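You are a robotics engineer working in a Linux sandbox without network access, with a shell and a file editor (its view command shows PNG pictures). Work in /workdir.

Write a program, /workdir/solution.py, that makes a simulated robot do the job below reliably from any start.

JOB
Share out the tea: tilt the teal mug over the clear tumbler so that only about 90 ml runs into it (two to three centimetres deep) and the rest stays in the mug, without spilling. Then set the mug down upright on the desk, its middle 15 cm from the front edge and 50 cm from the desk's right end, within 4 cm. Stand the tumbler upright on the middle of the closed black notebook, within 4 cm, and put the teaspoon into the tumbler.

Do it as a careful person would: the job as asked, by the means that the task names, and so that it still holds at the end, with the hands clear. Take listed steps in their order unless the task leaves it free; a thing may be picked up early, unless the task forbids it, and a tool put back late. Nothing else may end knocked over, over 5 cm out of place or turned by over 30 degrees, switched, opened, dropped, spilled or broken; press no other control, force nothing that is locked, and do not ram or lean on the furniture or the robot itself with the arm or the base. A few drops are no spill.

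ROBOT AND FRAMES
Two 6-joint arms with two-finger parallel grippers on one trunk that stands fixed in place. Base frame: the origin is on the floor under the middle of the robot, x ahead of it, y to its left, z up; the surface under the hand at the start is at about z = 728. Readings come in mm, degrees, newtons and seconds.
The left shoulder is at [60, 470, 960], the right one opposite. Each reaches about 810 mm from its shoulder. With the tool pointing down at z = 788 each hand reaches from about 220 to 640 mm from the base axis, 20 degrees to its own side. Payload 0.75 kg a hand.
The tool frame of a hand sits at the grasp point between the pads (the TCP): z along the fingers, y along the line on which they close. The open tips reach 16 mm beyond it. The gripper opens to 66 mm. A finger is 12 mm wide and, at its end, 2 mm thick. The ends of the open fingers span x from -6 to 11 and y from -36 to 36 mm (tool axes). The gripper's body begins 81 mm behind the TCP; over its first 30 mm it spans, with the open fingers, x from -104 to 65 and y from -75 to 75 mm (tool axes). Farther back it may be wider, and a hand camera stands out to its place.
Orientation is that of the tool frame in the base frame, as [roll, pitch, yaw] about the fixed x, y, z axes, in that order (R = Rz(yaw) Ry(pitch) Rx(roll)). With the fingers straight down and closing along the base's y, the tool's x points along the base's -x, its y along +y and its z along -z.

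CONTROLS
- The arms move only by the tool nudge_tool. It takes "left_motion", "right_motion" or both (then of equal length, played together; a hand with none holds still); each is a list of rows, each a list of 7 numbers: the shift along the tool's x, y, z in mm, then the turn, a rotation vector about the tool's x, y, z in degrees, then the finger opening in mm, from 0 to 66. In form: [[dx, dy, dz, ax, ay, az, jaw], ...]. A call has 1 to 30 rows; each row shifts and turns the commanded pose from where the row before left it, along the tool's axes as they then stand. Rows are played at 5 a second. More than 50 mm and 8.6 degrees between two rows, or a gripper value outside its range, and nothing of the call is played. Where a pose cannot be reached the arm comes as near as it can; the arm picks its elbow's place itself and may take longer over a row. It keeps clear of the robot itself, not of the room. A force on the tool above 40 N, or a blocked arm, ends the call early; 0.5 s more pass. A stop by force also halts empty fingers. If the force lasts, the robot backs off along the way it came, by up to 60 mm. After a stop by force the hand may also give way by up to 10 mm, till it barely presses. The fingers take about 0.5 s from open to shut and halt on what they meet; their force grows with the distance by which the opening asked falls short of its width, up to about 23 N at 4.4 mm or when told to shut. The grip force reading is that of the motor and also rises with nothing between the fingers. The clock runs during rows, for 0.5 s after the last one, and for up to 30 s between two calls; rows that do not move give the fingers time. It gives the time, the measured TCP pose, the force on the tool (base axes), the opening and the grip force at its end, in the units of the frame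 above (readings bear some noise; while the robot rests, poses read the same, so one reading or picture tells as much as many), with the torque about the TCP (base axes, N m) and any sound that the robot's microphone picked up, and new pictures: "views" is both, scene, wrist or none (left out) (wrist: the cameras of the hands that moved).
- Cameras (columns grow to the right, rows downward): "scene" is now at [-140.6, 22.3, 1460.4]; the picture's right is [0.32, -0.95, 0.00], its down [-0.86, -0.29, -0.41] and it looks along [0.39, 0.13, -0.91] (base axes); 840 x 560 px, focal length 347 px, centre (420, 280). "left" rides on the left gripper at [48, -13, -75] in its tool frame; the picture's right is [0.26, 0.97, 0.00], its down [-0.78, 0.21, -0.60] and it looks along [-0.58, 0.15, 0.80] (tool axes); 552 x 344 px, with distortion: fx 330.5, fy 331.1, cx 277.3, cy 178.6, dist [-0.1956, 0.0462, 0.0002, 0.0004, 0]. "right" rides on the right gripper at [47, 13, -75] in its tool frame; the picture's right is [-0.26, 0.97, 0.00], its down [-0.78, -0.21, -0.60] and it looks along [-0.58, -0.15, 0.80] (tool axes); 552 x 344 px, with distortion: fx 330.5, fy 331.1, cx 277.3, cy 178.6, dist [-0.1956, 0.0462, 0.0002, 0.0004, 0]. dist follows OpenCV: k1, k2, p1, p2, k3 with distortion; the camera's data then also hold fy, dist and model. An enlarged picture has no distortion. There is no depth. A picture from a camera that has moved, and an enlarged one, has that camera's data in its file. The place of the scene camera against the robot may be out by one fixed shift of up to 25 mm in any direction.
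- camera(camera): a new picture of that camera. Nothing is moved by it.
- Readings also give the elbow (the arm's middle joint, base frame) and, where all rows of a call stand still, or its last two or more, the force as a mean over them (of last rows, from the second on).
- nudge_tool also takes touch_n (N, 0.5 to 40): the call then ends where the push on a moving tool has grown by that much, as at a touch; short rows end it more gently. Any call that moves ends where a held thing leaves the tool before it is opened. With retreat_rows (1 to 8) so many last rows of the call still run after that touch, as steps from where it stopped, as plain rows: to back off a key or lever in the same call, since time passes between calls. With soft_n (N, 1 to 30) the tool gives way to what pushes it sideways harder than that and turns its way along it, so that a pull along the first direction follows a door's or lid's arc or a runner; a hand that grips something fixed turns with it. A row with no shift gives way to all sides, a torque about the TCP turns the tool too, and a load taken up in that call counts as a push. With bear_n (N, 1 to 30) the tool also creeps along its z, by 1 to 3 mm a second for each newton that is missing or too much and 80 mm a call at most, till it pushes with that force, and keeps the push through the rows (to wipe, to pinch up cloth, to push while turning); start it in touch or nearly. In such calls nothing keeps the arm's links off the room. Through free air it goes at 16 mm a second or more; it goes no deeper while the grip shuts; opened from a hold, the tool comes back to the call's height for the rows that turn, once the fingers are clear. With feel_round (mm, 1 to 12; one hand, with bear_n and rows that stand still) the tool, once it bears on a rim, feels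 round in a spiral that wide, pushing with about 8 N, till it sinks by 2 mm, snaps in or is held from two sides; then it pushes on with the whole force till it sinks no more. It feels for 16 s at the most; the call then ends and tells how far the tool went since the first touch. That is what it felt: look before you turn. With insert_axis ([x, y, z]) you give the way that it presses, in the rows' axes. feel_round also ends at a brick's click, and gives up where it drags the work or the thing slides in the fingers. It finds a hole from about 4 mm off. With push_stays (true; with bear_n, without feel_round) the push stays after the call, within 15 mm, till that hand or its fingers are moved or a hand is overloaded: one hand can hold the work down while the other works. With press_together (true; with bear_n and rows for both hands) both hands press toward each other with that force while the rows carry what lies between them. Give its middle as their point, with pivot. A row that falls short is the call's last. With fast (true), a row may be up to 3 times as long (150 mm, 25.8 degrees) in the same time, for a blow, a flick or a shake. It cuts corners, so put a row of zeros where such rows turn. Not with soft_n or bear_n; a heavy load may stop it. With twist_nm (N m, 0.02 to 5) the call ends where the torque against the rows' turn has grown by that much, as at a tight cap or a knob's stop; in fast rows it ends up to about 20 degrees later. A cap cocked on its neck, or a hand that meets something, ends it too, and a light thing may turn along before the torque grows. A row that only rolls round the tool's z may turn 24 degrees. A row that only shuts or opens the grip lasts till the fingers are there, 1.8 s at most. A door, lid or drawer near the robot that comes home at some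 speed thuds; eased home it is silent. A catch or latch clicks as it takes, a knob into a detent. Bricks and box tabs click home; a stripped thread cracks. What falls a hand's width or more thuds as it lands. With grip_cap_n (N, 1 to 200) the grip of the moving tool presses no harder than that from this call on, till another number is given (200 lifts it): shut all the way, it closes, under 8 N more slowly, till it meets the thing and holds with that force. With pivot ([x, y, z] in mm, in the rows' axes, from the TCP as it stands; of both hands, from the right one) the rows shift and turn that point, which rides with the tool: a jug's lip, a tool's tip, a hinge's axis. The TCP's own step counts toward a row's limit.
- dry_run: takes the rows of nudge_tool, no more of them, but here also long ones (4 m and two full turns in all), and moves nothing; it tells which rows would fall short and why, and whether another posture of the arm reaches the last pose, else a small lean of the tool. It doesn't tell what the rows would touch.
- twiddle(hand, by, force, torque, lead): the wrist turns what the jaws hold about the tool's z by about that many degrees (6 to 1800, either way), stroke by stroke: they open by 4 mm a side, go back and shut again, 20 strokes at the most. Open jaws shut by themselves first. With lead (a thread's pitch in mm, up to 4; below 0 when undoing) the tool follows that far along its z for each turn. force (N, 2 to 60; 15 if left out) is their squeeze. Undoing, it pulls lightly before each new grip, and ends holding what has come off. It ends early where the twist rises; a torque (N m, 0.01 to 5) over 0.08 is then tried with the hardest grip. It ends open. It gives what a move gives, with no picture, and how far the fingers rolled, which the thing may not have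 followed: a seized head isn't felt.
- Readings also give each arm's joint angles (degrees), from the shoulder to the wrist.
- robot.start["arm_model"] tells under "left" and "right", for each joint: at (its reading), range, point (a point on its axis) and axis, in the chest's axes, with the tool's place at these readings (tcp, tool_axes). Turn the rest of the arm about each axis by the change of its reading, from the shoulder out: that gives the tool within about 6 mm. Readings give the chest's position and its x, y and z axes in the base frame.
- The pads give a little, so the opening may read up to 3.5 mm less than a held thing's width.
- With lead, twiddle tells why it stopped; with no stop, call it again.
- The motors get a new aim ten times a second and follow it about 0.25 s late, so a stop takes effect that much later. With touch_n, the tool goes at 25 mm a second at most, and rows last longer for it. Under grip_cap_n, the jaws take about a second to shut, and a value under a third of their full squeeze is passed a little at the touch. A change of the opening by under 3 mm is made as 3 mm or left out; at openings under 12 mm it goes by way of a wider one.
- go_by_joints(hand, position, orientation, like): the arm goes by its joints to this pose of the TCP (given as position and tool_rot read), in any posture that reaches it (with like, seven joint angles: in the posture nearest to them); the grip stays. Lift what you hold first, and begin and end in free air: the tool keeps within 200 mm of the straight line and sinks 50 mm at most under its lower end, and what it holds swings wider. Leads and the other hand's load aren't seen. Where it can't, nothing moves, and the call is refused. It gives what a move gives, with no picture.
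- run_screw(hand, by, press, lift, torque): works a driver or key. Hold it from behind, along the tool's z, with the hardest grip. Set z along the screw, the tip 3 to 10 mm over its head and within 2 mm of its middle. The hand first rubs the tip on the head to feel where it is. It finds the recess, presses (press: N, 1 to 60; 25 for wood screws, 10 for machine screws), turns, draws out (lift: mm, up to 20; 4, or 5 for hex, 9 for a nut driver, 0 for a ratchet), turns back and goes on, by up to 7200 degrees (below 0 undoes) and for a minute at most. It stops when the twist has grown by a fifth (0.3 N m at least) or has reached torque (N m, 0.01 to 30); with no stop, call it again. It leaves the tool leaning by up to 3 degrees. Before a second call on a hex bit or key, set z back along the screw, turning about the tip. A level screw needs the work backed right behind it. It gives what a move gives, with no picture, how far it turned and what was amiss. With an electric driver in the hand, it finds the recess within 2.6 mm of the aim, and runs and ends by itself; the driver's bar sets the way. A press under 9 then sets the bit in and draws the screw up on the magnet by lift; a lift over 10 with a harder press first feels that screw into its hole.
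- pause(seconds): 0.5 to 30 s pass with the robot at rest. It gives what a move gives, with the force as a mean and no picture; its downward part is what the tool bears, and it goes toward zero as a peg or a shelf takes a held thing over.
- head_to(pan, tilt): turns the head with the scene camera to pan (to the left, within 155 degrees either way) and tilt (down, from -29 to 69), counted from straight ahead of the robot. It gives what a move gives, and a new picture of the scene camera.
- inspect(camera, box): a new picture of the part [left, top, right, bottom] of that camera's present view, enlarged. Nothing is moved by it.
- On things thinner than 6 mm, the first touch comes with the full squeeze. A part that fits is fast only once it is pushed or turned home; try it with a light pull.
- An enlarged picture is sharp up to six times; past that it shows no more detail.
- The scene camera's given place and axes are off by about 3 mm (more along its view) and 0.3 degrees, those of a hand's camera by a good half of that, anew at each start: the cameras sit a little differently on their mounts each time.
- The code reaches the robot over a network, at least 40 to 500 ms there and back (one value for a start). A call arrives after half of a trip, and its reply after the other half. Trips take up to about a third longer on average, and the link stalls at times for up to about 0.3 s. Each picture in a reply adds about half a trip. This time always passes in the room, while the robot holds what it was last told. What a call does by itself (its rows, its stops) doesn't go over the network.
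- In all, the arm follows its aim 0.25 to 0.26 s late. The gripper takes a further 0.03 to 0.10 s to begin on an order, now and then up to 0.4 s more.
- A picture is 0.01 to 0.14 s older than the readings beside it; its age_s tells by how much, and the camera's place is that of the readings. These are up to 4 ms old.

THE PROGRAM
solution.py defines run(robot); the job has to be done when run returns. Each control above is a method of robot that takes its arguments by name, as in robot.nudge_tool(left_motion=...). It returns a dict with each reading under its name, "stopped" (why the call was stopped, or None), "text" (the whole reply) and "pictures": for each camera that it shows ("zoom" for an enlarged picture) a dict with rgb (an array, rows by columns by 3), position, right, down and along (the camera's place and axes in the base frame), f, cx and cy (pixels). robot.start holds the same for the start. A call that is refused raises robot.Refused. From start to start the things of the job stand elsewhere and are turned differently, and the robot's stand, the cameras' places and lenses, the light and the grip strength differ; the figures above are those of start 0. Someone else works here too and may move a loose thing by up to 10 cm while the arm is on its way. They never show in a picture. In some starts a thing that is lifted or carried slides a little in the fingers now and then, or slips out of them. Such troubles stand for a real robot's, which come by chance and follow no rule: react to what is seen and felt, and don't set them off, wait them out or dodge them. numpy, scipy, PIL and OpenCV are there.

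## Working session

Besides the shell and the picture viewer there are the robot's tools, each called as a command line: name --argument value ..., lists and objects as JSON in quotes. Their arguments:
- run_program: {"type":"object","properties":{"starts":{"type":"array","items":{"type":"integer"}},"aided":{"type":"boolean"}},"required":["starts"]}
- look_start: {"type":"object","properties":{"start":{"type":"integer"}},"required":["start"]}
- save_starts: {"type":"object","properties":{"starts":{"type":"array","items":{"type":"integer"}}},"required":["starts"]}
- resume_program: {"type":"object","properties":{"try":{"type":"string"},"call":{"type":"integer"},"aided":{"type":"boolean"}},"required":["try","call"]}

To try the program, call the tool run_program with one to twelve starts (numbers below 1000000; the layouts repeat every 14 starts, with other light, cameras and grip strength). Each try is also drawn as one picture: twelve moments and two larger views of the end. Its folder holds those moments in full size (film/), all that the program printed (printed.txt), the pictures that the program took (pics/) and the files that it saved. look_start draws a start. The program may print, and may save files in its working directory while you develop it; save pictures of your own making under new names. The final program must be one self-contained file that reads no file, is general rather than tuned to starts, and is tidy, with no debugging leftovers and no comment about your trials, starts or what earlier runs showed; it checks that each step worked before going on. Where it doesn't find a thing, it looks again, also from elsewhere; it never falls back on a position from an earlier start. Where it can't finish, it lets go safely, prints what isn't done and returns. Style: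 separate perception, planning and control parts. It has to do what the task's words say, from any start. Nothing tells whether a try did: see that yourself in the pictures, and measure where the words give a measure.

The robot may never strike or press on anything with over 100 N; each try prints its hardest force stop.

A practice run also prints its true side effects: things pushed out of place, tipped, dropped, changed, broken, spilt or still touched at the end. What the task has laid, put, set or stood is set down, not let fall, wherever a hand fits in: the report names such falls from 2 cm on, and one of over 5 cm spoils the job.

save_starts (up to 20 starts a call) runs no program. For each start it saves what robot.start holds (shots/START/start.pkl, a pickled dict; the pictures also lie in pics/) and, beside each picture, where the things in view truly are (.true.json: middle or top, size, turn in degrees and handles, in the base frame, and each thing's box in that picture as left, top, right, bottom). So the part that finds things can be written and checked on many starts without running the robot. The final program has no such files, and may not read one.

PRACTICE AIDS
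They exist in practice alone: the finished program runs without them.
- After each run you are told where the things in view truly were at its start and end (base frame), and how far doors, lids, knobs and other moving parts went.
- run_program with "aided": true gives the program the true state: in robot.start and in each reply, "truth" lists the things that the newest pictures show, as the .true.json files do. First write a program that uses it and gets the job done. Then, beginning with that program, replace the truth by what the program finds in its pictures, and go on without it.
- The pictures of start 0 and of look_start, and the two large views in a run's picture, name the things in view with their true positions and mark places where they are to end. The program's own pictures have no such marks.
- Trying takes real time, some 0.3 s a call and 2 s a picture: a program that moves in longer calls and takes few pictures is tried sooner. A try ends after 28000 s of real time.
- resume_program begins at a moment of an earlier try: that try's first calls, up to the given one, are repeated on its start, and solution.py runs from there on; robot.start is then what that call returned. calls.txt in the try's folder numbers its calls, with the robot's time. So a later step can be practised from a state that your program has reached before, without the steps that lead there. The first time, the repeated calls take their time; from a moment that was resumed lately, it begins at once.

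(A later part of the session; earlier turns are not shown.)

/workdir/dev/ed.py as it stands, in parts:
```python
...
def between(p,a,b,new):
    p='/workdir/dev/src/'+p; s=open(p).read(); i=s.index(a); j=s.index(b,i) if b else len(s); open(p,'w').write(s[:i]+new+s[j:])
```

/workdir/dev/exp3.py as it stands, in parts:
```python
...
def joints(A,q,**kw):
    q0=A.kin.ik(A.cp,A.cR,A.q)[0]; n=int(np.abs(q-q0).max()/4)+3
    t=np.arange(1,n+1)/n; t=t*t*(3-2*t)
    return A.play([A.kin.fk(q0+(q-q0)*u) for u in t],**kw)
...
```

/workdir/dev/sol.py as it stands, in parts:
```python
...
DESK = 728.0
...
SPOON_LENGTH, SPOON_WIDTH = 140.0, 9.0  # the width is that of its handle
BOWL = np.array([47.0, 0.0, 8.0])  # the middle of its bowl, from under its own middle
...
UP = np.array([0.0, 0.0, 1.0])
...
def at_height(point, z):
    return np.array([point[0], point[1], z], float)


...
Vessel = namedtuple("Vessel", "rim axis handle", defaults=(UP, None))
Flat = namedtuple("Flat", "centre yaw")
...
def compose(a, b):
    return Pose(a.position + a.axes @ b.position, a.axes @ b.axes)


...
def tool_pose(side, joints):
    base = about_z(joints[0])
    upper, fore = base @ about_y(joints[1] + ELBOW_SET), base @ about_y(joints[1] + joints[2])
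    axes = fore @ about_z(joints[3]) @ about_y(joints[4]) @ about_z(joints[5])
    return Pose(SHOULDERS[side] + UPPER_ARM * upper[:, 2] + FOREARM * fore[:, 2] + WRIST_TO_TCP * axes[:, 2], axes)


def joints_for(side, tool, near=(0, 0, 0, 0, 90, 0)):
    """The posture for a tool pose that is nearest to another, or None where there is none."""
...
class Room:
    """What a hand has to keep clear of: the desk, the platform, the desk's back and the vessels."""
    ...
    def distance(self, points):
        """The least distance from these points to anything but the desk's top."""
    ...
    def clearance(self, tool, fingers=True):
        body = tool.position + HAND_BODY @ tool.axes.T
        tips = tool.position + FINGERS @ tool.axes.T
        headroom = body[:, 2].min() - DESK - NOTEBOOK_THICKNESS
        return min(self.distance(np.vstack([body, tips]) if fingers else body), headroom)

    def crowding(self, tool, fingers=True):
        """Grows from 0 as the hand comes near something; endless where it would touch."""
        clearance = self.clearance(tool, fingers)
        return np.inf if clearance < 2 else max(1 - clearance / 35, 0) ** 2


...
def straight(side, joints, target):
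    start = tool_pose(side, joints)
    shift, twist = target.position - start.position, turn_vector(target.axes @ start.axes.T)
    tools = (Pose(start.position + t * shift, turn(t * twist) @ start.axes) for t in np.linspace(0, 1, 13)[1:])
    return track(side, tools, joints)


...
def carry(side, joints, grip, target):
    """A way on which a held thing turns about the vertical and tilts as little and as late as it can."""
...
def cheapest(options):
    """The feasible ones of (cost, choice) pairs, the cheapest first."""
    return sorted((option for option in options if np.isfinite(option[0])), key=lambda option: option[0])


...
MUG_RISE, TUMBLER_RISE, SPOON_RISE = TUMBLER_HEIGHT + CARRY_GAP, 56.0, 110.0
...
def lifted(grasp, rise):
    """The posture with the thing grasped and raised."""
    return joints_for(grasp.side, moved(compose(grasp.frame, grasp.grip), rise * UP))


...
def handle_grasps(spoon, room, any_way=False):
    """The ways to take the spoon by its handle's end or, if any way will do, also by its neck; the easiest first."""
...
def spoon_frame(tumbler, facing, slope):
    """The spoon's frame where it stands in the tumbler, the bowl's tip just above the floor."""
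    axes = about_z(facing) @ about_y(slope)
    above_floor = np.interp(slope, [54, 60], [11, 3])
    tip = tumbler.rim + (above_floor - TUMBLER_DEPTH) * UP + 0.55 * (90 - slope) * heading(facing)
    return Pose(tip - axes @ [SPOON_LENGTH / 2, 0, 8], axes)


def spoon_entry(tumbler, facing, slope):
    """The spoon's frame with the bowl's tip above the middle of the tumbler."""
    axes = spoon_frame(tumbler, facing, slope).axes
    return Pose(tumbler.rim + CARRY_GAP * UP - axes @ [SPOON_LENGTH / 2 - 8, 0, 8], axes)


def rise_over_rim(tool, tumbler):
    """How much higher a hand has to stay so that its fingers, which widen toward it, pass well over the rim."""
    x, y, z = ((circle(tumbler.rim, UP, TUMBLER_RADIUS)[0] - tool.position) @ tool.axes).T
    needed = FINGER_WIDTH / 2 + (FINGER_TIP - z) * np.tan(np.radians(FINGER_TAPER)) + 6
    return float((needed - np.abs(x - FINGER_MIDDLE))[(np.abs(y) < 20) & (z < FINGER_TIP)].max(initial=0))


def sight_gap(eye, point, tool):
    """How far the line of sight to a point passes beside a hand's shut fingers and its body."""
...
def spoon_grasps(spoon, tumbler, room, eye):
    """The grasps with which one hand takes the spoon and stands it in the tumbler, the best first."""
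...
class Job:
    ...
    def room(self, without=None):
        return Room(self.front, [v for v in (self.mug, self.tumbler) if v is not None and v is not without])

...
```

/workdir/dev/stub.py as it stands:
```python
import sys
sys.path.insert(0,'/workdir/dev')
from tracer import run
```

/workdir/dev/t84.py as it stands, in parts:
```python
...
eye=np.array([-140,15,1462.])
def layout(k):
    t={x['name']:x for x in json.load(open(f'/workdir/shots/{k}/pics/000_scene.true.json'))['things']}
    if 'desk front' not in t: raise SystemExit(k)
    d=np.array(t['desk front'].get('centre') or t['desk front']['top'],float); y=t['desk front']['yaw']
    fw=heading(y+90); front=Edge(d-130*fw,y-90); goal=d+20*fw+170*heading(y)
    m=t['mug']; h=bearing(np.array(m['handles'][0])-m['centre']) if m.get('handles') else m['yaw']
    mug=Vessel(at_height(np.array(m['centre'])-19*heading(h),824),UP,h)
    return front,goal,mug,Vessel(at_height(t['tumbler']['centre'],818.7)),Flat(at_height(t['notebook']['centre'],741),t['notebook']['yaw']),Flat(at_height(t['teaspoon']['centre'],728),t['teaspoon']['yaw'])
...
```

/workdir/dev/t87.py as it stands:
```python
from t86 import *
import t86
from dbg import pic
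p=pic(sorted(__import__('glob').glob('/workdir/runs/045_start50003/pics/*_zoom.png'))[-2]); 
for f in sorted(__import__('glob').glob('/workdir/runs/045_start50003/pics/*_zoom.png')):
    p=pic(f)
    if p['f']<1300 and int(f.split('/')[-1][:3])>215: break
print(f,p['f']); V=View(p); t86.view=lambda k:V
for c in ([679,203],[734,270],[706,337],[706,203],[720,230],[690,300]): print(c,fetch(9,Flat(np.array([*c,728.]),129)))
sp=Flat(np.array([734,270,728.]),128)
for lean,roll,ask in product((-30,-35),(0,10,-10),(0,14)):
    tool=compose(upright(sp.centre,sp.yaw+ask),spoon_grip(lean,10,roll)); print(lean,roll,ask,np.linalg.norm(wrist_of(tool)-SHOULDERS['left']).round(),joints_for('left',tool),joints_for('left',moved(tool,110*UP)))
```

```bash
cd /workdir/dev; cat src/e_arm.py
```

```text
# ======================================================================================
# Control: arms and head
# ======================================================================================

class Mishap(Exception):
    """A step went wrong in a way that a fresh look and a new try may mend."""


class Stall(Mishap):
    """The stretched arm was stopped by the friction of its own joints."""


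def required(value, complaint):
    if value is None:
        raise Mishap(complaint)
    return value


def first_of(finds):
    return next((find for find in finds if find is not None), None)


class Arm:
    """Moves one arm through postures, making up for the sag and the friction of its joints."""

    FRICTION = np.array([0.15, 1.0, 0.4, 0.2, 0.15, 0.15])
    MIRROR = {"left": np.array([-1, 1, 1, -1, 1, -1]), "right": np.ones(6)}
    MOST_ROWS = 30

    def __init__(self, robot, side):
        self.robot, self.side = robot, side
        self._read(robot.start)
        self._rebase()
        self.sag = np.zeros(6)
        self.opening = float(np.clip(self.width, 0, 66))

    def _read(self, reply):
        self.joints = np.delete(reply[f"{self.side}_joint angles"], 2) * self.MIRROR[self.side]
        self.tool = Pose(np.array(reply[f"{self.side}_position"], float),
                         Rotation.from_euler("xyz", reply[f"{self.side}_tool_rot"], degrees=True).as_matrix())
        self.width, self.support = reply[f"{self.side}_width"], reply[f"{self.side}_force"][2]

    @property
    def holds(self):
        """Whether something keeps the shut fingers apart."""
        return self.width > 0.7

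    def _rebase(self):
        self.wanted, self.command, self.slack = self.joints, self.joints, np.zeros(6)

    def follow(self, postures, pressing=False):
        """Plays one posture per row. Unless the hand is pressing on something, its sag is learned."""
        rows, last = [], tool_pose(self.side, self.command)
        wanted, slack, command = self.wanted, self.slack, self.command
        for posture in postures:
            slack = np.clip(slack + (posture - wanted) / 0.15, -1, 1)
            wanted, command = posture, posture + self.sag + self.FRICTION * slack
            command[2] = max(command[2], ELBOW_SET + 5)
            pose = tool_pose(self.side, command)
            step = compose(invert(last), pose)
            rows.append([*step.position.tolist(), *turn_vector(step.axes).tolist(), self.opening])
            last = pose
        try:
            reply = self.robot.nudge_tool(**{f"{self.side}_motion": rows})
        except self.robot.Refused as refusal:
            raise Mishap(f"the {self.side} arm refused a move: {refusal}") from refusal
        self._read(reply)
        self.wanted, self.slack, self.command = wanted, slack, command
        if reply["stopped"]:
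            self._rebase()
            stalled = "force" in reply["stopped"] and self.joints[2] < STRETCHED + 7
            raise (Stall if stalled else Mishap)(f"the {self.side} arm was {reply['stopped'].split(';')[0]}")
        if not pressing:
            self.sag = np.clip(command - self.joints - self.FRICTION * slack, -5, 5)
            self.wanted = self.joints

    def _glide(self, path, pace):
        tools = [tool_pose(self.side, joints) for joints in path]
        steps = [max(np.linalg.norm(b.position - a.position) / pace, angle_between(a, b) / 5.5, change / 8, 1e-6)
                 for a, b, change in zip(tools, tools[1:], np.abs(np.diff(path, axis=0)).max(1))]
        progress = np.r_[0, np.cumsum(steps)]
        calls = int(np.ceil(1.5 * progress[-1] / (self.MOST_ROWS - 2)))
        t = np.linspace(0, 1, int(1.5 * progress[-1] / calls) + 2)[1:]
        for call in range(calls):
            marks = (call + np.r_[t * t * (3 - 2 * t), 1]) * progress[-1] / calls
            self.follow(np.stack([np.interp(marks, progress, angles) for angles in path.T], 1))

    def move(self, path, pace=30.0):
        """Goes along a path of postures, easing in and out, at most pace millimetres a row."""
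        for _ in range(5):
            try:
                return self._glide(path, pace)
            except Stall:
                passed = min(np.linalg.norm(path - self.joints, axis=1).argmin() + 1, len(path) - 1)
                path = np.vstack([self.joints, path[passed:]])
        raise Mishap(f"the {self.side} arm cannot get on")

    def go(self, posture, room):
        self.move(swing(self.side, self.joints, required(posture, "a place is out of reach"), room), pace=32)

    def reach(self, tool, pace=15.0, within=3.0):
        """Goes straight to a tool pose and makes good what is left of the way."""
        for _ in range(3):
            if np.linalg.norm(tool.position - self.tool.position) < within and angle_between(tool, self.tool) < 1.5:
                break
            self.move(required(straight(self.side, self.joints, tool), "a place is out of reach"), pace)

    def rise(self, height, pace=15.0):
        """Goes straight up as much of a height as the arm can."""
        tools = (moved(self.tool, share * height * UP) for share in (1, 0.7, 0.4))
        path = first_of(straight(self.side, self.joints, tool) for tool in tools)
        if path is not None:
            self.move(path, pace)

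    def touch_down(self, most, support, relief=0.0):
        """Lowers the hand in small steps until it falls behind its aim and this force bears it; tells if that came.

        The hand then rests where it is, or aims higher by a relief.
        """
        def raised(joints, height):
            tool = moved(tool_pose(self.side, joints), height * UP)
            return required(joints_for(self.side, tool, self.joints), "a place is out of reach")

        start, top, usual = self.joints, tool_pose(self.side, self.joints).position[2], 0.0
        for depth in np.arange(2.0, most + 7, 2.0):
            posture = raised(start, -depth)
            self.follow([(self.wanted + posture) / 2, posture], pressing=True)
            behind = self.tool.position[2] - (top - depth) - usual
            if behind > 1 and self.support > support + 1.5 * max(3.2 - behind, 0):
                self.wanted, self.slack = raised(self.joints, relief), -0.5 * self.slack
                self.follow([self.wanted] * 2, pressing=True)
                return True
            usual += 0.07 * behind
        return False

    def set_fingers(self, opening, pressing=False):
        self.opening = opening
        self.follow([self.wanted] * 3, pressing)

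    def look(self):
        """A picture from the hand's camera, with the fingers blocked out."""
        view = View(self.robot.camera(camera=self.side)["pictures"][self.side])
        for sign in (-1, 1):
            finger = (FINGER + [0, self.width / 2, 0]) * [1, sign, 1]
            view.blocked |= view.silhouette(self.tool.position + finger @ self.tool.axes.T)
        return view


class Head:
    """The scene camera, with its place corrected by the platform that it sees."""

    def __init__(self, robot):
        self.robot = robot
        self.shift = self.whole = self.position = self.offset = None

    def turn(self, pan=0.0, tilt=66.0):
        picture = self.robot.head_to(pan=pan, tilt=tilt)["pictures"]["scene"]
        if self.shift is None:
            self.shift = required(camera_shift(View(picture)), "the platform's edges are not to be seen")
        shift = camera_shift(View(picture), self.shift, (20, 20, 0.5))
        self.whole = View(picture, self.shift if shift is None else shift)
        self.position = self.whole.position
        self.offset = self.position - picture["position"]
        return self.whole

    def zoom(self, place, span=0.0):
        """An enlarged picture of a place, at least a span wide."""
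        size = np.array([self.whole.width, self.whole.height])
        half = np.array([3, 2]) * np.clip(round(span * self.whole.scale(place) / 6), 24, size[1] // 4)
        centre = np.clip(self.whole.project(place).round(), half, size - half)
        box = [int(edge) for edge in (*(centre - half), *(centre + half))]
        return View(self.robot.inspect(camera="scene", box=box)["pictures"]["zoom"], self.offset)
```

```bash
cd /workdir/dev; cat > t90.py <<'E'
from t86 import *
front,goal,mug,tum,nb,sp=layout(9); placed=Vessel(at_height(goal,824),UP,front.outward); t=Vessel(nb.centre+90.7*UP); room=Room(front,[placed,t])
q=Flat(np.array([560,200,728.]),0); g=handle_grasps(q,room)[0][1]; j=lifted(g,SPOON_RISE); grip=g.grip; side='left'; print(j)
options=[]
for facing, slope in product(np.arange(0, 360, 15), (54, 60, 68, 76)):
    entry = spoon_entry(t, facing, slope)
    high, low = compose(entry, grip), compose(spoon_frame(t, facing, slope), grip)
    first = joints_for(side, high)
    path = None if first is None else straight(side, first, low)
    if path is not None:
        hiding = max((32 - sight_gap(eye, entry.position + entry.axes @ BOWL, high)) / 10, 0) ** 2
        cost = max(map(strain, path)) + room.crowding(low, False) + hiding + (76 - slope) / 80+ rise_over_rim(low, t) / 12
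        options.append((cost,(facing,slope,first,hiding)))
for c,(f,s,first,h) in cheapest(options)[:30]: print(round(c,2),f,s,first,round(h,2),carry(side,j,grip,spoon_entry(t,f,s)) is not None)
E
python t90.py
```

```text
[-32.  37.  75.   6.  60. -35.]
0.0 90 76 [-32.  37.  78. -78.  52. -77.] 0 False
0.0 105 76 [-36.  31.  88. -89.  35. -73.] 0 False
0.06 120 76 [-40.  27.  94.  71. -19. 118.] 0.0 False
0.08 75 76 [-30.  45.  62. -70.  69. -80.] 0 False
0.1 90 68 [-35.  38.  71. -64.  51. -91.] 0 False
0.1 105 68 [-38.  33.  80. -66.  34. -96.] 0 False
0.2 105 60 [ -40.   36.   71.  -45.   38. -117.] 0 False
0.27 90 60 [ -37.   40.   63.  -49.   53. -105.] 0 False
0.37 105 54 [ -41.   40.   62.  -33.   45. -129.] 0 False
0.39 75 68 [-33.  45.  57. -60.  68. -89.] 0 False
0.71 90 54 [ -39.   44.   55.  -40.   57. -115.] 0 False
0.95 120 68 [ -42.   29.   86.  -63.   17. -108.] 0.71 False
0.97 75 60 [-36.  47.  50. -50.  69. -98.] 0 False
1.75 75 54 [ -38.   50.   44.  -42.   72. -105.] 0 False
2.29 60 76 [-30.  57.  38. -66.  88. -85.] 0 False
2.38 120 60 [ -43.   33.   75.  -31.   26. -140.] 2.03 False
2.9 60 68 [-32.  57.  35. -58.  87. -90.] 0 False
3.29 120 54 [ -43.   37.   66.  -20.   35. -151.] 3.01 False
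4.1 60 60 [-35.  58.  29. -50.  88. -96.] 0 False
6.44 60 54 [ -38.   61.   21.  -44.   90. -101.] 0 False
26.69 180 54 [-52.  44.  54.  40.  59. 113.] 25.92 False
29.06 165 54 [-51.  40.  61.  34.  46. 127.] 28.68 False
29.51 195 54 [-54.  50.  42.  42.  73. 104.] 27.57 False
37.83 150 76 [-52.  27.  94. 106.  21.  64.] 37.8 False
40.08 150 54 [-48.  38.  66.  22.  36. 149.] 39.79 False
41.32 150 68 [-50.  30.  85.  64.  19. 106.] 41.13 False
43.39 150 60 [-49.  34.  75.  34.  27. 137.] 43.08 False
44.64 180 60 [-54.  41.  62.  50.  55. 104.] 44.33 False
48.32 195 60 [-56.  48.  49.  50.  71.  97.] 47.19 False
49.33 165 60 [-52.  36.  70.  46.  40. 115.] 49.13 False
```

```bash
cd /workdir/dev; cp sol.py /tmp/sol_before.py; cat > e5.py <<'E'
from ed import *
between('d_plan.py','def swing(','def carry(','''def arches(joints, target):
    """Ways from posture to posture, the direct one first, then higher and higher ones."""
    t = np.linspace(0, 1, 25)[:, None]
    return [joints + t * (target - joints) - arch * np.sin(np.pi * t) * [0, 1, 0, 0, 0, 0] for arch in (0, 6, 12, 20)]


def swing(side, joints, target, room):
    """A way from posture to posture for the empty hand, arched as high as it needs to be."""
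    paths = arches(joints, target)
    clearances = [min(room.clearance(tool_pose(side, q)) for q in path[1:-1]) for path in paths]
    return paths[int(np.argmax(np.minimum(clearances, 35)))]


''')
between('d_plan.py','def spoon_way(','def spoon_grasps(','''def swing_spoon(side, joints, grip, target, room):
    """A way from posture to posture on which the hand and the spoon in it stay clear of everything, or None."""
    posture = joints_for(side, compose(target, grip), joints)
    if posture is None or posture[4] * np.sign(joints[4]) < 15:
        return None
    spine = (np.linspace(-0.5, 0.5, 5)[:, None] * [SPOON_LENGTH, 0, 0] - grip.position) @ grip.axes
    for path in arches(joints, posture):
        tools = [tool_pose(side, q) for q in path]
        points = np.vstack([tool.position + spine @ tool.axes.T for tool in tools])
        if min(room.distance(points), points[:, 2].min() - DESK - 60, *map(room.clearance, tools)) > 20:
            return path
    return None


def spoon_way(side, joints, grip, tumbler, room, eye):
    """Cost, facing, slope and way for bringing the held spoon over the tumbler, in sight of the eye."""
    options = []
    for facing, slope in product(np.arange(0, 360, 15), (54, 60, 68, 76)):
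        entry = spoon_entry(tumbler, facing, slope)
        high, low = compose(entry, grip), compose(spoon_frame(tumbler, facing, slope), grip)
        first = joints_for(side, high)
        path = None if first is None else straight(side, first, low)
        if path is not None:
            hiding = max((32 - sight_gap(eye, entry.position + entry.axes @ BOWL, high)) / 10, 0) ** 2
            cost = max(map(strain, path)) + room.crowding(low, False) + hiding + (76 - slope) / 80
            cost += rise_over_rim(low, tumbler) / 12
            options += [(cost + 0.6 * swung, (facing, slope, entry, low, swung)) for swung in (False, True)]
    for cost, (facing, slope, entry, low, swung) in cheapest(options)[:20]:
        way = swing_spoon(side, joints, grip, entry, room) if swung else carry(side, joints, grip, entry)
        if way is not None and straight(side, way[-1], low) is not None:
            return cost, facing, slope, way
    return None


''')
E
python e5.py; python build.py; cat > t91.py <<'E'
import sys; sys.path.insert(0,'/tmp')
from t86 import *
import sol_before as old
def best(m,p,t,room):
    G=m.spoon_grasps(p,t,room,eye)
    if not G: return None
    g=G[0]; w=m.spoon_way(g.side,lifted(g,SPOON_RISE),g.grip,t,room,eye)
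    return g.side[0],int(round(np.degrees(np.arcsin(g.grip.axes[0,2])))),round(float(w[0]),1),int(w[1]),w[2],len(w[3])
for k in range(int(sys.argv[1]),14,2):
    front,goal,mug,tum,nb,sp=layout(k); placed=Vessel(at_height(goal,824),UP,front.outward); t=Vessel(nb.centre+90.7*UP); room=Room(front,[placed,t])
    print(k,sp.centre[:2],sp.yaw,'old',best(old,sp,t,room),'new',best(sol,sp,t,room),flush=True)
    r=[(best(old,p,t,room),best(sol,p,t,room)) for p in (Flat(sp.centre,sp.yaw+a) for a in range(45,360,45))]
    print('    ',[(a and a[2],b and b[2]) for a,b in r],flush=True)
E
python t91.py 0 > /tmp/o0 & python t91.py 1 > /tmp/o1; wait; cat /tmp/o0 /tmp/o1
```

```text
1884 lines
0 [320. 323.] -180.0 old ('l', 10, 0.0, 45, 76, 31) new ('l', 10, 0.0, 45, 76, 31)
     [(0.0, 0.0), (0.0, 0.0), (0.1, 0.1), (0.0, 0.0), (0.1, 0.1), (0.0, 0.0), (0.0, 0.0)]
2 [364. 315.] 103.0 old ('l', 0, 0.0, 45, 76, 31) new ('l', 0, 0.0, 45, 76, 31)
     [(0.1, 0.1), (0.0, 0.0), (0.0, 0.0), (0.0, 0.0), (0.0, 0.0), (0.0, 0.0), (0.1, 0.1)]
4 [308. 350.] -27.0 old ('l', -10, 0.1, 60, 68, 31) new ('l', -10, 0.1, 60, 68, 31)
     [(0.1, 0.1), (0.0, 0.0), (0.0, 0.0), (0.1, 0.1), (0.0, 0.0), (0.0, 0.0), (0.0, 0.0)]
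6 [297. 301.] -107.0 old ('l', 10, 0.0, 45, 76, 31) new ('l', 10, 0.0, 45, 76, 31)
     [(0.1, 0.1), (0.1, 0.1), (0.1, 0.1), (0.0, 0.0), (0.0, 0.0), (0.0, 0.0), (0.0, 0.0)]
8 [438. 366.] 68.0 old ('l', 10, 0.0, 60, 76, 31) new ('l', 10, 0.0, 60, 76, 31)
     [(0.0, 0.0), (0.1, 0.1), (0.0, 0.0), (0.0, 0.0), (0.0, 0.0), (0.0, 0.0), (0.0, 0.0)]
10 [411. 294.] -72.0 old ('l', 10, 0.0, 45, 76, 31) new ('l', 10, 0.0, 45, 76, 31)
     [(0.0, 0.0), (0.0, 0.0), (0.0, 0.0), (0.0, 0.0), (0.1, 0.1), (0.0, 0.0), (0.0, 0.0)]
12 [269. 402.] 129.0 old ('l', 20, 0.0, 30, 76, 31) new ('l', 20, 0.0, 30, 76, 31)
     [(0.0, 0.0), (0.0, 0.0), (0.0, 0.0), (1.3, 1.3), (0.1, 0.1), (1.3, 1.3), (0.0, 0.0)]
1 [392. 299.] -111.0 old ('l', 10, 0.0, 45, 76, 31) new ('l', 10, 0.0, 45, 76, 31)
     [(0.0, 0.0), (0.0, 0.0), (0.0, 0.0), (0.0, 0.0), (0.0, 0.0), (0.1, 0.1), (0.0, 0.0)]
3 [452. 296.] -56.0 old ('l', 10, 0.0, 45, 76, 31) new ('l', 10, 0.0, 45, 76, 31)
     [(0.0, 0.0), (0.1, 0.1), (0.0, 0.0), (0.0, 0.0), (0.1, 0.1), (0.0, 0.0), (0.0, 0.0)]
5 [289. 328.] -66.0 old ('l', -10, 0.1, 75, 68, 31) new ('l', -10, 0.1, 75, 68, 31)
     [(0.1, 0.1), (0.1, 0.1), (0.1, 0.1), (0.0, 0.0), (0.0, 0.0), (0.0, 0.0), (0.0, 0.0)]
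7 [351. 269.] -7.0 old ('l', 0, 0.0, 75, 76, 31) new ('l', 0, 0.0, 75, 76, 31)
     [(0.0, 0.0), (0.0, 0.0), (0.0, 0.0), (0.0, 0.0), (0.0, 0.0), (0.0, 0.0), (0.0, 0.0)]
9 [639. 270.] 128.0 old ('l', -25, 1.2, 90, 54, 31) new ('l', -25, 1.2, 90, 54, 31)
     [(1.2, 1.2), (2.1, 2.1), (None, 0.6), (None, 0.6), (None, 0.6), (None, 0.6), (None, None)]
11 [311. 321.] 77.0 old ('l', 10, 0.0, 45, 76, 31) new ('l', 10, 0.0, 45, 76, 31)
     [(0.0, 0.0), (0.0, 0.0), (0.0, 0.0), (0.0, 0.0), (0.1, 0.1), (0.1, 0.1), (0.1, 0.1)]
13 [343. 312.] -136.0 old ('l', 10, 0.0, 45, 76, 31) new ('l', 10, 0.0, 45, 76, 31)
     [(0.0, 0.0), (0.0, 0.0), (0.0, 0.0), (0.0, 0.0), (0.0, 0.0), (0.0, 0.0), (0.0, 0.0)]
```

```bash
cd /workdir/dev; python t87.py | head -7; python t86.py; sed -n 165,180p /workdir/runs/045_start50003/calls.txt; cp stub.py ../solution.py
```

```text
/workdir/runs/045_start50003/pics/217_zoom.png 1075.0
[679, 203] fetch left bite 10 z-axis [-19.5 -18.3 -50.3] elbow 51 clear 19 to [579. 223.] yaw 40 cost 1.7 elbow 57 then direct True 3.7s
[734, 270] NO FETCH spots 38 grasps 0
[706, 337] fetch left bite 10 z-axis [-24.1  -9.  -50.9] elbow 55 clear 20 to [586. 157.] yaw 120 cost 5.0 elbow 77 then direct True 2.0s
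[706, 203] fetch left bite 10 z-axis [-28.5  -8.6 -48.6] elbow 45 clear 8 to [566. 203.] yaw 60 cost 4.8 elbow 57 then direct True 3.1s
[720, 230] fetch left bite 10 z-axis [-32.7   0.  -46.7] elbow 46 clear 7 to [580. 150.] yaw 140 cost 5.5 elbow 86 then direct True 1.6s
[690, 300] fetch left bite 10 z-axis [-24.1  -9.  -50.9] elbow 60 clear 20 to [570. 200.] yaw 60 cost 5.3 elbow 57 then direct True 2.7s
fetch left bite 10 z-axis [-29.   0. -49.] elbow 53 clear 19 to [599. 163.] yaw 140 cost 6.2 elbow 78 then direct True 1.8s
9 0 [734. 270.] NO FETCH spots 8 grasps 0
9 45 [706. 337.] NO FETCH spots 4 grasps 38
9 315 [706. 203.] NO FETCH spots 15 grasps 7
11 135 [244. 388.] fetch left bite 10 z-axis [-10.  19. -53.] elbow 138 clear 26 to [304. 408.] yaw 20 cost 0.4 elbow 124 then direct True 9.1s
11 225 [244. 254.] fetch left bite 10 z-axis [-10.  19. -53.] elbow 126 clear 26 to [344. 274.] yaw 80 cost 0.5 elbow 109 then direct True 6.7s
11 180 [216. 321.] fetch left bite 10 z-axis [  0.  19. -54.] elbow 136 clear 17 to [296. 401.] yaw 80 cost 0.6 elbow 128 then direct True 4.2s
12 fetch left bite 10 z-axis [ 10.  10. -55.] elbow 140 clear 17 to [309. 442.] yaw 100 cost 0.3 elbow 133 then direct True 7.4s
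3 45 [512.  30. 819.] left to [352. -30. 819.] 0.9 0.8 33
12 0 [474.  14. 819.] left to [294.  -6. 819.] 1.3 1.1 36
12 45 [446.  81. 819.] left to [306. -19. 819.] 0.9 1.0 36
12 90 [379. 109. 819.] left to [299. -11. 819.] 0.8 1.1 36
7 45 [419.  26. 819.] right to [ 319. -134.  819.] 1.4 0.9 36
165 298.1 s inspect
166 303.1 s nudge_tool
167 307.3 s nudge_tool
168 307.5 s camera
169 310.1 s nudge_tool
170 310.4 s camera
171 316.9 s nudge_tool
172 321.1 s nudge_tool
173 325.3 s nudge_tool
174 325.6 s inspect
175 325.9 s inspect
176 326.5 s inspect
177 327.2 s inspect
178 331.6 s inspect
179 335.1 s inspect
180 335.4 s inspect
```

resume_program --try "045_start50003" --call 173

```text
start 50003: the program ran to its end; ended at 509 s after 93 calls; force stops 0; side effects: none; picture: runs/046_start50003/film.png
truly, at the start (base frame, mm): mug middle [297.0, -211.0, 775.0], turned 42.0 degrees; tumbler middle [433.0, -158.0, 774.0], turned 177.0 degrees; desk front top [378.0, -95.0, 728.0], turned -135.0 degrees; notebook middle [483.0, 35.0, 734.0], turned 38.0 degrees; teaspoon middle [639.0, 270.0, 735.0], turned 128.0 degrees; right speaker power switch middle [344.0, -603.0, 1109.0], turned to -11.0 degrees (shut -11.0, open 11.0); monitor power button middle [535.0, -415.0, 868.0], slid to -0.0 (shut 0.0, open 2.0); input two release tab middle [453.0, -527.0, 857.0], turned to -0.0 degrees (shut 0.0, open 30.0); input two gain knob middle [436.0, -538.0, 849.0], turned to 0.0 degrees (shut 0.0, open 270.0); monitor mix knob middle [420.0, -550.0, 848.0], turned to 135.0 degrees (shut 0.0, open 270.0); memory card middle [444.0, -257.0, 729.0], turned -123.0 degrees; wireless mouse middle [394.0, -448.0, 752.0], turned -149.0 degrees; left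 mouse button middle [422.0, -465.0, 762.0], slid to -0.0 (shut 0.0, open 1.0); right mouse button middle [396.0, -481.0, 762.0], slid to -0.0 (shut 0.0, open 1.0); scroll wheel middle [409.0, -473.0, 760.0], turned to 0.0 degrees (shut 0.0, open 360.0); usb stick middle [500.0, -319.0, 732.0], turned -150.0 degrees
truly, at the end (base frame, mm): mug middle [285.0, -232.0, 775.0], turned 16.0 degrees; tumbler middle [486.0, 38.0, 787.0], turned -175.0 degrees; desk front top [378.0, -95.0, 728.0], turned -135.0 degrees; notebook middle [483.0, 35.0, 734.0], turned 38.0 degrees; teaspoon middle [493.0, 27.0, 809.0], turned 141.0 degrees; right speaker power switch middle [344.0, -603.0, 1109.0], turned to -11.0 degrees (shut -11.0, open 11.0); monitor mix knob middle [420.0, -550.0, 848.0], turned to 135.0 degrees (shut 0.0, open 270.0); input two release tab middle [453.0, -527.0, 857.0], turned to -0.0 degrees (shut 0.0, open 30.0); main volume knob middle [362.0, -590.0, 842.0], turned to 45.0 degrees (shut 0.0, open 270.0); headphone volume knob middle [338.0, -607.0, 849.0], turned to 0.0 degrees (shut 0.0, open 270.0); input one gain knob middle [471.0, -514.0, 849.0], turned to 0.0 degrees (shut 0.0, open 270.0); input one release tab middle [489.0, -503.0, 857.0], turned to -0.0 degrees (shut 0.0, open 30.0); headphone plug middle [344.0, -615.0, 822.0], turned -145.0 degrees; monitor power button middle [535.0, -415.0, 868.0], slid to -0.0 (shut 0.0, open 2.0); right mouse button middle [396.0, -481.0, 762.0], slid to -0.0 (shut 0.0, open 1.0); scroll wheel middle [409.0, -473.0, 760.0], turned to 0.0 degrees (shut 0.0, open 360.0)
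truly, parts that move: right speaker power switch turns from -11 (shut) to 11 (open) degrees: -11 at the start, -11 to -11 on the way, -11 at the end; monitor power button slides from 0 (shut) to 2 (open) mm: -0 at the start, -0 to -0 on the way, -0 at the end; input two release tab turns from 0 (shut) to 30 (open) degrees: -0 at the start, -0 to -0 on the way, -0 at the end; input two gain knob turns from 0 (shut) to 270 (open) degrees: 0 at the start, 0 to 0 on the way, 0 at the end; monitor mix knob turns from 0 (shut) to 270 (open) degrees: 135 at the start, 135 to 135 on the way, 135 at the end; left mouse button slides from 0 (shut) to 1 (open) mm: -0 at the start, -0 to -0 on the way, -0 at the end; right mouse button slides from 0 (shut) to 1 (open) mm: -0 at the start, -0 to -0 on the way, -0 at the end; scroll wheel turns from 0 (shut) to 360 (open) degrees: 0 at the start, 0 to 0 on the way, 0 at the end
The job is done.
```

```bash
cd /workdir/runs/046_start50003; cut -c1-200 log.txt | tail -90
```

```text
  [14] r n=19 at [ 294.3 -420.6 1046.3] err [ 1.7 -0.  -2.8] w=65.9 f=-7.5 t=355
  [16] find_mug: rim[ 268.  -237.9  824. ] tilt 0.0@0 h15 q=0.96 pic=16
  [17] find_notebook: [479.2  30.8 741. ] yaw 128 q=0.89 m=0.73 pic=17
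  [18] find_tumbler_on: rim[485.8  33.6 831.7] tilt 0.0@0 hNone q=0.76 pic=18
put_spoon [18] 
  [19] find_spoon: [681.2 197.2 728. ] yaw 128 q=0.99 m=0.82 pic=19
  [19] search_spoon: [681.2 197.2 728. ] yaw 128 q=0.99 m=0.82 pic=19
take_spoon [20] 
  choose teaspoon 4 left face 128 lean 19
  [21] l n=18 at [528.9 427.8 985. ] err [-4.5  0.9 -5.1] w=65.9 f=-2.7 t=372
  [22] l n=18 at [644.3 194.4 812.4] err [-3.   3.4 -5. ] w=65.9 f=2.3 t=376
  [23] find_spoon: [680.1 202.9 728. ] yaw 124 q=0.80 m=0.80 pic=23
  [24] l n=8 at [666.9 211.9 778.6] err [-0.2 -0.9  1. ] w=49.9 f=4.8 t=379
  [25] find_spoon: [677.9 202.3 728. ] yaw 125 q=0.94 m=0.79 pic=25
  [26] l n=4 at [664.8 214.3 759.2] err [0.  2.3 0.6] w=32.0 f=4.2 t=381
  [27] l n=2 at [663.7 214.3 754.7] err [-1.6  0.4 -2.1] w=32.0 f=5.1 t=382
  [28] l n=2 at [664.  214.4 753.1] err [-1.3  0.5 -1.7] w=32.0 f=5.5 t=383
  [29] l n=2 at [665.2 213.9 751.5] err [-0.1 -0.  -1.3] w=32.0 f=5.1 t=384
  [30] l n=2 at [667.  212.5 752.5] err [ 1.7 -1.4  1.7] w=32.0 f=3.0 t=386
  [31] l n=2 at [666.7 212.3 751. ] err [ 1.4 -1.6  2.2] w=32.0 f=5.9 t=387
  [32] l n=2 at [665.9 212.7 748.2] err [ 0.6 -1.2  1.4] w=32.0 f=6.0 t=388
  [33] l n=2 at [666.3 212.4 748.1] err [ 1.  -1.5  3.3] w=32.0 f=8.6 t=389
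  [34] l n=2 at [667.4 212.  748.2] err [ 2.1 -1.9  5.4] w=32.0 f=9.9 t=390
  [35] l n=2 at [667.9 211.8 748.2] err [ 2.6 -2.1  7.4] w=32.0 f=10.4 t=392
  [36] l n=2 at [666.9 211.4 748.5] err [-0.8  0.2  1.5] w=32.0 f=0.3 t=393
  [37] l n=3 at [668.1 210.9 750.5] err [ 0.4 -0.3  3.5] w=1.6 f=-0.5 t=394
  [38] l n=13 at [666.5 209.6 854.1] err [-1.6 -1.3 -6.4] w=1.6 f=-8.4 t=398
  grip [15.5  5.1 19.6] [-19.6 -18.4 -50.6] drift [-3.3  5.1  0. ]
  [39] l n=25 at [590.9 229.5 866.2] err [ 1.2 -1.6  8.6] w=1.6 f=-0.4 t=403
  grip [15.5  5.1 19.6] [-19.6 -18.4 -50.6] drift [-3.3  5.1  0. ]
stand [39] 
  [40] l n=17 at [585.6 237.8 761.4] err [-0.8  1.6 -1.2] w=1.6 f=4.3 t=408
  [41] l n=2 at [585.5 237.9 759.7] err [-0.3  0.7  0.2] w=1.6 f=4.8 t=409
  [42] l n=2 at [584.4 238.4 756. ] err [-1.4  1.2 -1.5] w=1.6 f=5.6 t=410
  [43] l n=2 at [584.8 238.3 753.9] err [-1.   1.1 -1.6] w=1.6 f=5.1 t=411
  [44] l n=2 at [585.2 238.5 753.4] err [-0.6  1.3 -0.1] w=1.6 f=5.9 t=412
  [45] l n=2 at [585.8 238.3 752.7] err [0.  1.1 1.2] w=1.6 f=5.6 t=413
  [46] l n=2 at [587.  238.2 751.4] err [1.2 1.  1.9] w=1.6 f=6.0 t=414
  [47] l n=2 at [588.4 237.8 750.3] err [2.6 0.6 2.8] w=1.6 f=5.3 t=416
  [48] l n=2 at [588.3 238.  748.7] err [2.5 0.8 3.2] w=1.6 f=5.3 t=417
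  [49] l n=2 at [588.4 238.  745.7] err [2.6 0.8 2.2] w=1.6 f=6.6 t=418
  [50] l n=2 at [588.9 237.9 745.9] err [3.1 0.7 4.4] w=1.6 f=6.4 t=419
  [51] l n=2 at [589.4 237.6 745.9] err [3.6 0.4 6.4] w=1.6 f=6.5 t=420
  [52] l n=2 at [589.5 237.6 745.7] err [3.7 0.4 8.2] w=1.9 f=10.5 t=421
  [53] l n=2 at [590.5 237.1 746. ] err [ 0.6 -0.1  0.7] w=1.6 f=-5.6 t=422
  [54] l n=3 at [589.3 237.4 745.2] err [-0.6  0.2 -0.1] w=31.7 f=-4.8 t=424
  [55] l n=10 at [589.9 238.5 828.5] err [ 0.6  1.1 -1.7] w=31.7 f=-6.8 t=427
recover [55] 
  [56] l n=10 at [588.5 238.2 917.9] err [-1.4 -0.3 -0.1] w=31.7 f=-7.8 t=430
  [57] l n=23 at [ 292.2  519.9 1064.3] err [-0.4  0.5 15.2] w=31.7 f=5.8 t=435
  [59] find_mug: rim[ 268.1 -237.9  824. ] tilt 0.0@0 h15 q=0.96 pic=59
  [60] find_notebook: [486.  36. 741.] yaw 128 q=0.73 m=0.73 pic=60
  [61] find_tumbler_on: rim[485.8  34.1 831.7] tilt 0.0@0 hNone q=0.69 pic=61
put_spoon [61] 
  [62] find_spoon: [581.1 226.1 728. ] yaw 53 q=0.86 m=0.69 pic=62
  [62] search_spoon: [581.1 226.1 728. ] yaw 53 q=0.86 m=0.69 pic=62
take_spoon [63] 
  choose teaspoon 12 left face 53 lean -20
  [64] l n=28 at [519.9 158.1 785.3] err [ -7.9   1.9 -19.1] w=65.6 f=4.5 t=455
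  [65] find_spoon: [595.8 235.3 728. ] yaw 49 q=0.70 m=0.72 pic=65
  [66] l n=12 at [569.9 204.5 778.8] err [ 0.7 -0.3  1.7] w=49.6 f=3.6 t=458
  [67] find_spoon: [590.6 239.  728. ] yaw 49 q=0.69 m=0.77 pic=67
  [68] l n=5 at [563.2 210.3 756.6] err [-0.8  1.8 -1.5] w=31.7 f=3.2 t=461
  [69] l n=2 at [563.1 211.3 755.3] err [-0.7  0.8  1. ] w=31.7 f=5.3 t=462
  [70] l n=2 at [562.7 211.7 753.1] err [-1.1  1.2  0.8] w=31.7 f=5.2 t=463
  [71] l n=2 at [562.  212.3 750.7] err [-1.8  1.8  0.4] w=31.7 f=4.8 t=464
  [72] l n=2 at [562.8 211.7 748.5] err [-1.   1.2  0.2] w=31.7 f=4.9 t=465
  [73] l n=2 at [564.  211.  748.1] err [0.2 0.5 1.8] w=32.0 f=7.1 t=466
  [74] l n=2 at [565.  210.4 747.9] err [ 1.2 -0.1  3.6] w=33.3 f=9.3 t=467
  [75] l n=2 at [565.1 210.3 748. ] err [ 1.3 -0.2  5.7] w=33.3 f=11.6 t=468
  [76] l n=2 at [564.2 210.7 749.2] err [-1.2  0.   2.2] w=31.7 f=-1.2 t=470
  [77] l n=3 at [564.2 210.5 749.1] err [-1.2 -0.2  2.1] w=6.1 f=-0.6 t=471
  [78] l n=13 at [561.9 208.5 856.5] err [-2.3 -2.  -2.6] w=6.1 f=-9.2 t=474
  grip [-40.5   0.   19.1] [ 19.6   0.  -53.8] drift [ 9.5 12.9  0. ]
  [79] l n=25 at [487.2  20.  971.6] err [ 1.4 -0.1  7.8] w=6.1 f=5.4 t=480
  grip [-40.5   0.   19.1] [ 19.6   0.  -53.8] drift [ 9.5 12.9  0. ]
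  [80] find_tumbler_on: rim[485.8  34.1 831.7] tilt 0.0@0 hNone q=0.68 pic=80
  [81] find_held_spoon: [23. -3.  0.] q=0.00 m=0.61 pic=81
  [82] l n=6 at [463.4  23.2 962.7] err [ 0.6  0.1 -1.1] w=6.1 f=-1.5 t=487
  [83] l n=19 at [465.1  29.8 870.7] err [2.3 0.9 3.8] w=6.1 f=5.1 t=491
  [84] l n=2 at [464.2  30.9 867.3] err [1.4 2.  0.4] w=6.1 f=3.8 t=492
  [85] l n=3 at [462.   30.9 865.3] err [-2.5  0.5 -2.4] w=32.0 f=4.1 t=494
  [86] l n=8 at [461.9  70.7 915.2] err [-0.2 -1.5  1.7] w=32.0 f=-5.9 t=496
recover [86] 
  [87] l n=16 at [ 439.5  281.5 1004. ] err [-1.3  0.9  8.2] w=32.0 f=1.0 t=500
  [88] l n=16 at [ 290.7  520.6 1053.8] err [-1.9  1.2  4.7] w=32.0 f=5.7 t=504
  [90] find_mug: rim[ 268.  -237.9  824. ] tilt 0.0@0 h15 q=0.96 pic=90
  [91] find_notebook: [479.2  30.8 741. ] yaw 128 q=0.91 m=0.64 pic=91
  [92] find_tumbler_on: rim[485.3  34.2 831.7] tilt 0.0@0 hNone q=0.59 pic=92
  [93] spoon_shows_in: True q=0.00 pic=93
```

View /workdir/runs/046_start50003/film.png

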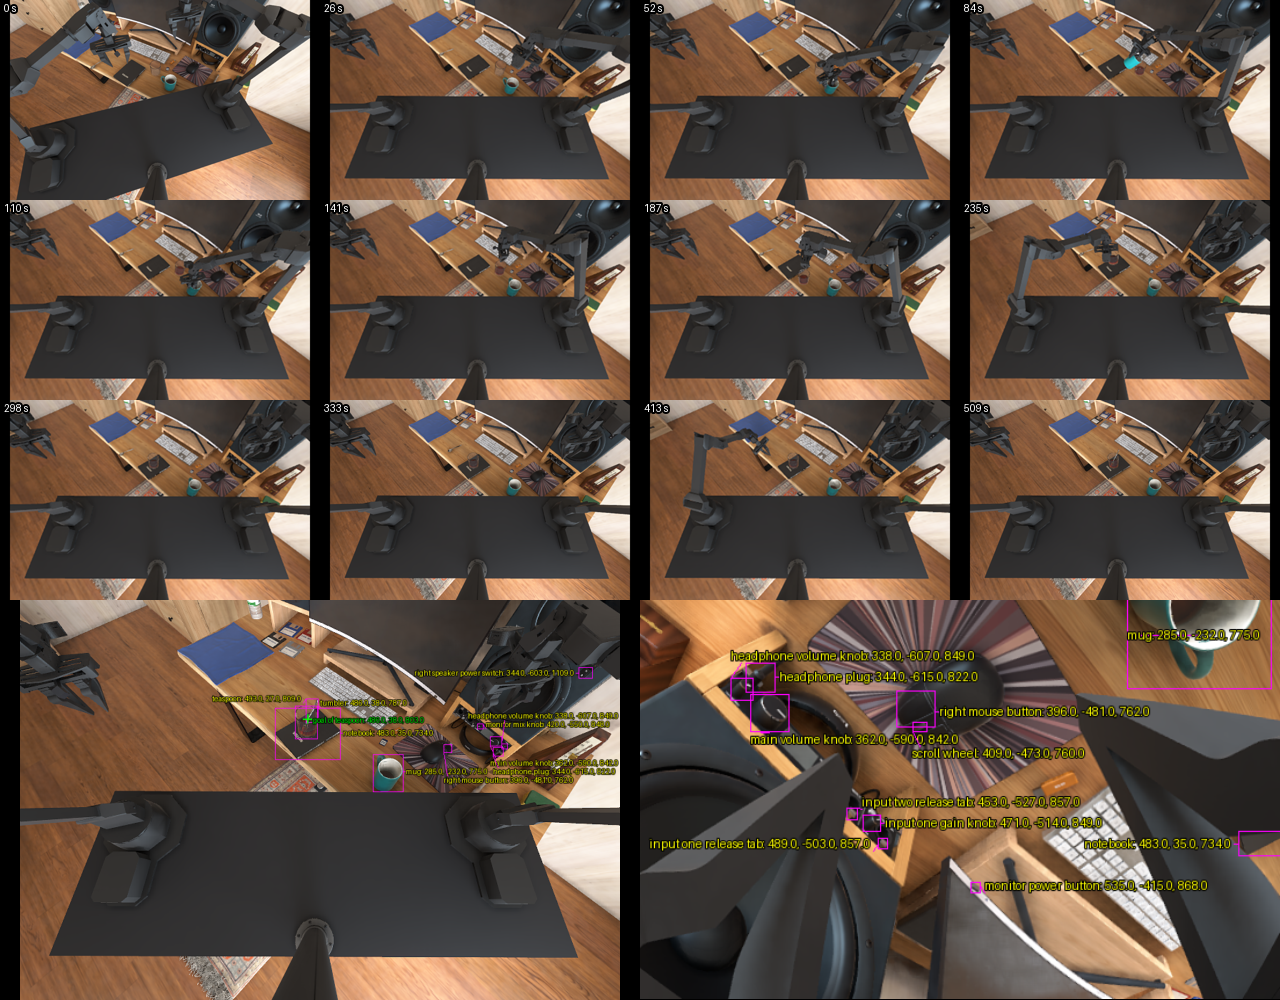

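```bash
cd /workdir/dev; cat stage.py
```

```text
"""dev: stands the tumbler at places around the notebook's edge and lets the program find it again"""
import sol,tracer,numpy as np,traceback,pickle
from sol import *
from tracer import log,ST,fmt
SPOTS=[]
def run(robot):
    tracer.F=open('log.txt','w'); ST['views']=[]; ST['all']=[]; ST['clock']=0; tracer.install()
    spy=tracer.Spy(robot); job=Job(spy); cases=[]
    try:
        job.recover(); job.survey(); job.recover()
        if robot.start.get('clock',0)>100: job.in_tumbler=90.; job.in_mug=45.
        for _ in range(4):
            try:
                job.recover()
                if not job.tea_is_shared(): job.share_tea()
            except Mishap as e: print(e)
        job.recover(); job.locate_mug(); job.locate_notebook(); job.locate_tumbler()
        for way,beyond in SPOTS:
            try:
                job.recover(); job.locate_notebook(); nb=job.notebook
                k=int(round(wrap(way-nb.yaw)/90)); out=heading(nb.yaw+90*k)
                place=nb.centre+out*((NOTEBOOK_LENGTH if k%2==0 else NOTEBOOK_WIDTH)/2+beyond)+TUMBLER_HEIGHT*UP
                inland=(job.front.point-place)@heading(job.front.outward)
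                if inland<62 or inland>235 or place[0]<235: print('skip',way,beyond,place.round(),inland); continue
                spots=any_facing([(0.0,place)]); room=job.room(job.tumbler)
                bite=dry_bite(TUMBLER_DEPTH-job.in_tumbler/TUMBLER_SECTION)
                job.tries.clear()
                job.take_vessel('tumbler',job.tumbler,transfer_grasps(job.tumbler,bite,spots,room,TUMBLER_RISE),TUMBLER_RISE+13)
                job.stand(job.carry_over(spots,room,TUMBLER_RISE))
            except Mishap as e: print('staging',way,beyond,e)
            job.recover(); job.locate_notebook()
            job.head.zoom(job.notebook.centre,700); wide=ST['call']; t=ST['truth']['tumbler']
            c=np.array(t['centre'],float); job.head.zoom(c+20*UP); close=ST['call']; job.head.zoom(job.notebook.centre+50*UP)
            job.tumbler=Vessel(at_height(job.notebook.centre+150*heading(-90),818.7)); n0=ST['call']
            try: job.locate_tumbler(); print(way,beyond,'true',c,t.get('tilt'),'found',fmt(job.tumbler),'calls',ST['call']-n0)
            except Mishap as e:
                print(way,beyond,'true',c,t.get('tilt'),'NOT FOUND'); job.tumbler=Vessel(c+45*UP)
            cases.append(dict(wide=wide,close=close,truth=t,notebook=tuple(job.notebook),tea=job.in_tumbler))
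    except Exception: log(traceback.format_exc()); print(traceback.format_exc()[-400:])
    finally: pickle.dump(dict(calls=ST['all'],views=dict(ST['views']),cases=cases),open('trace.pkl','wb'))
```

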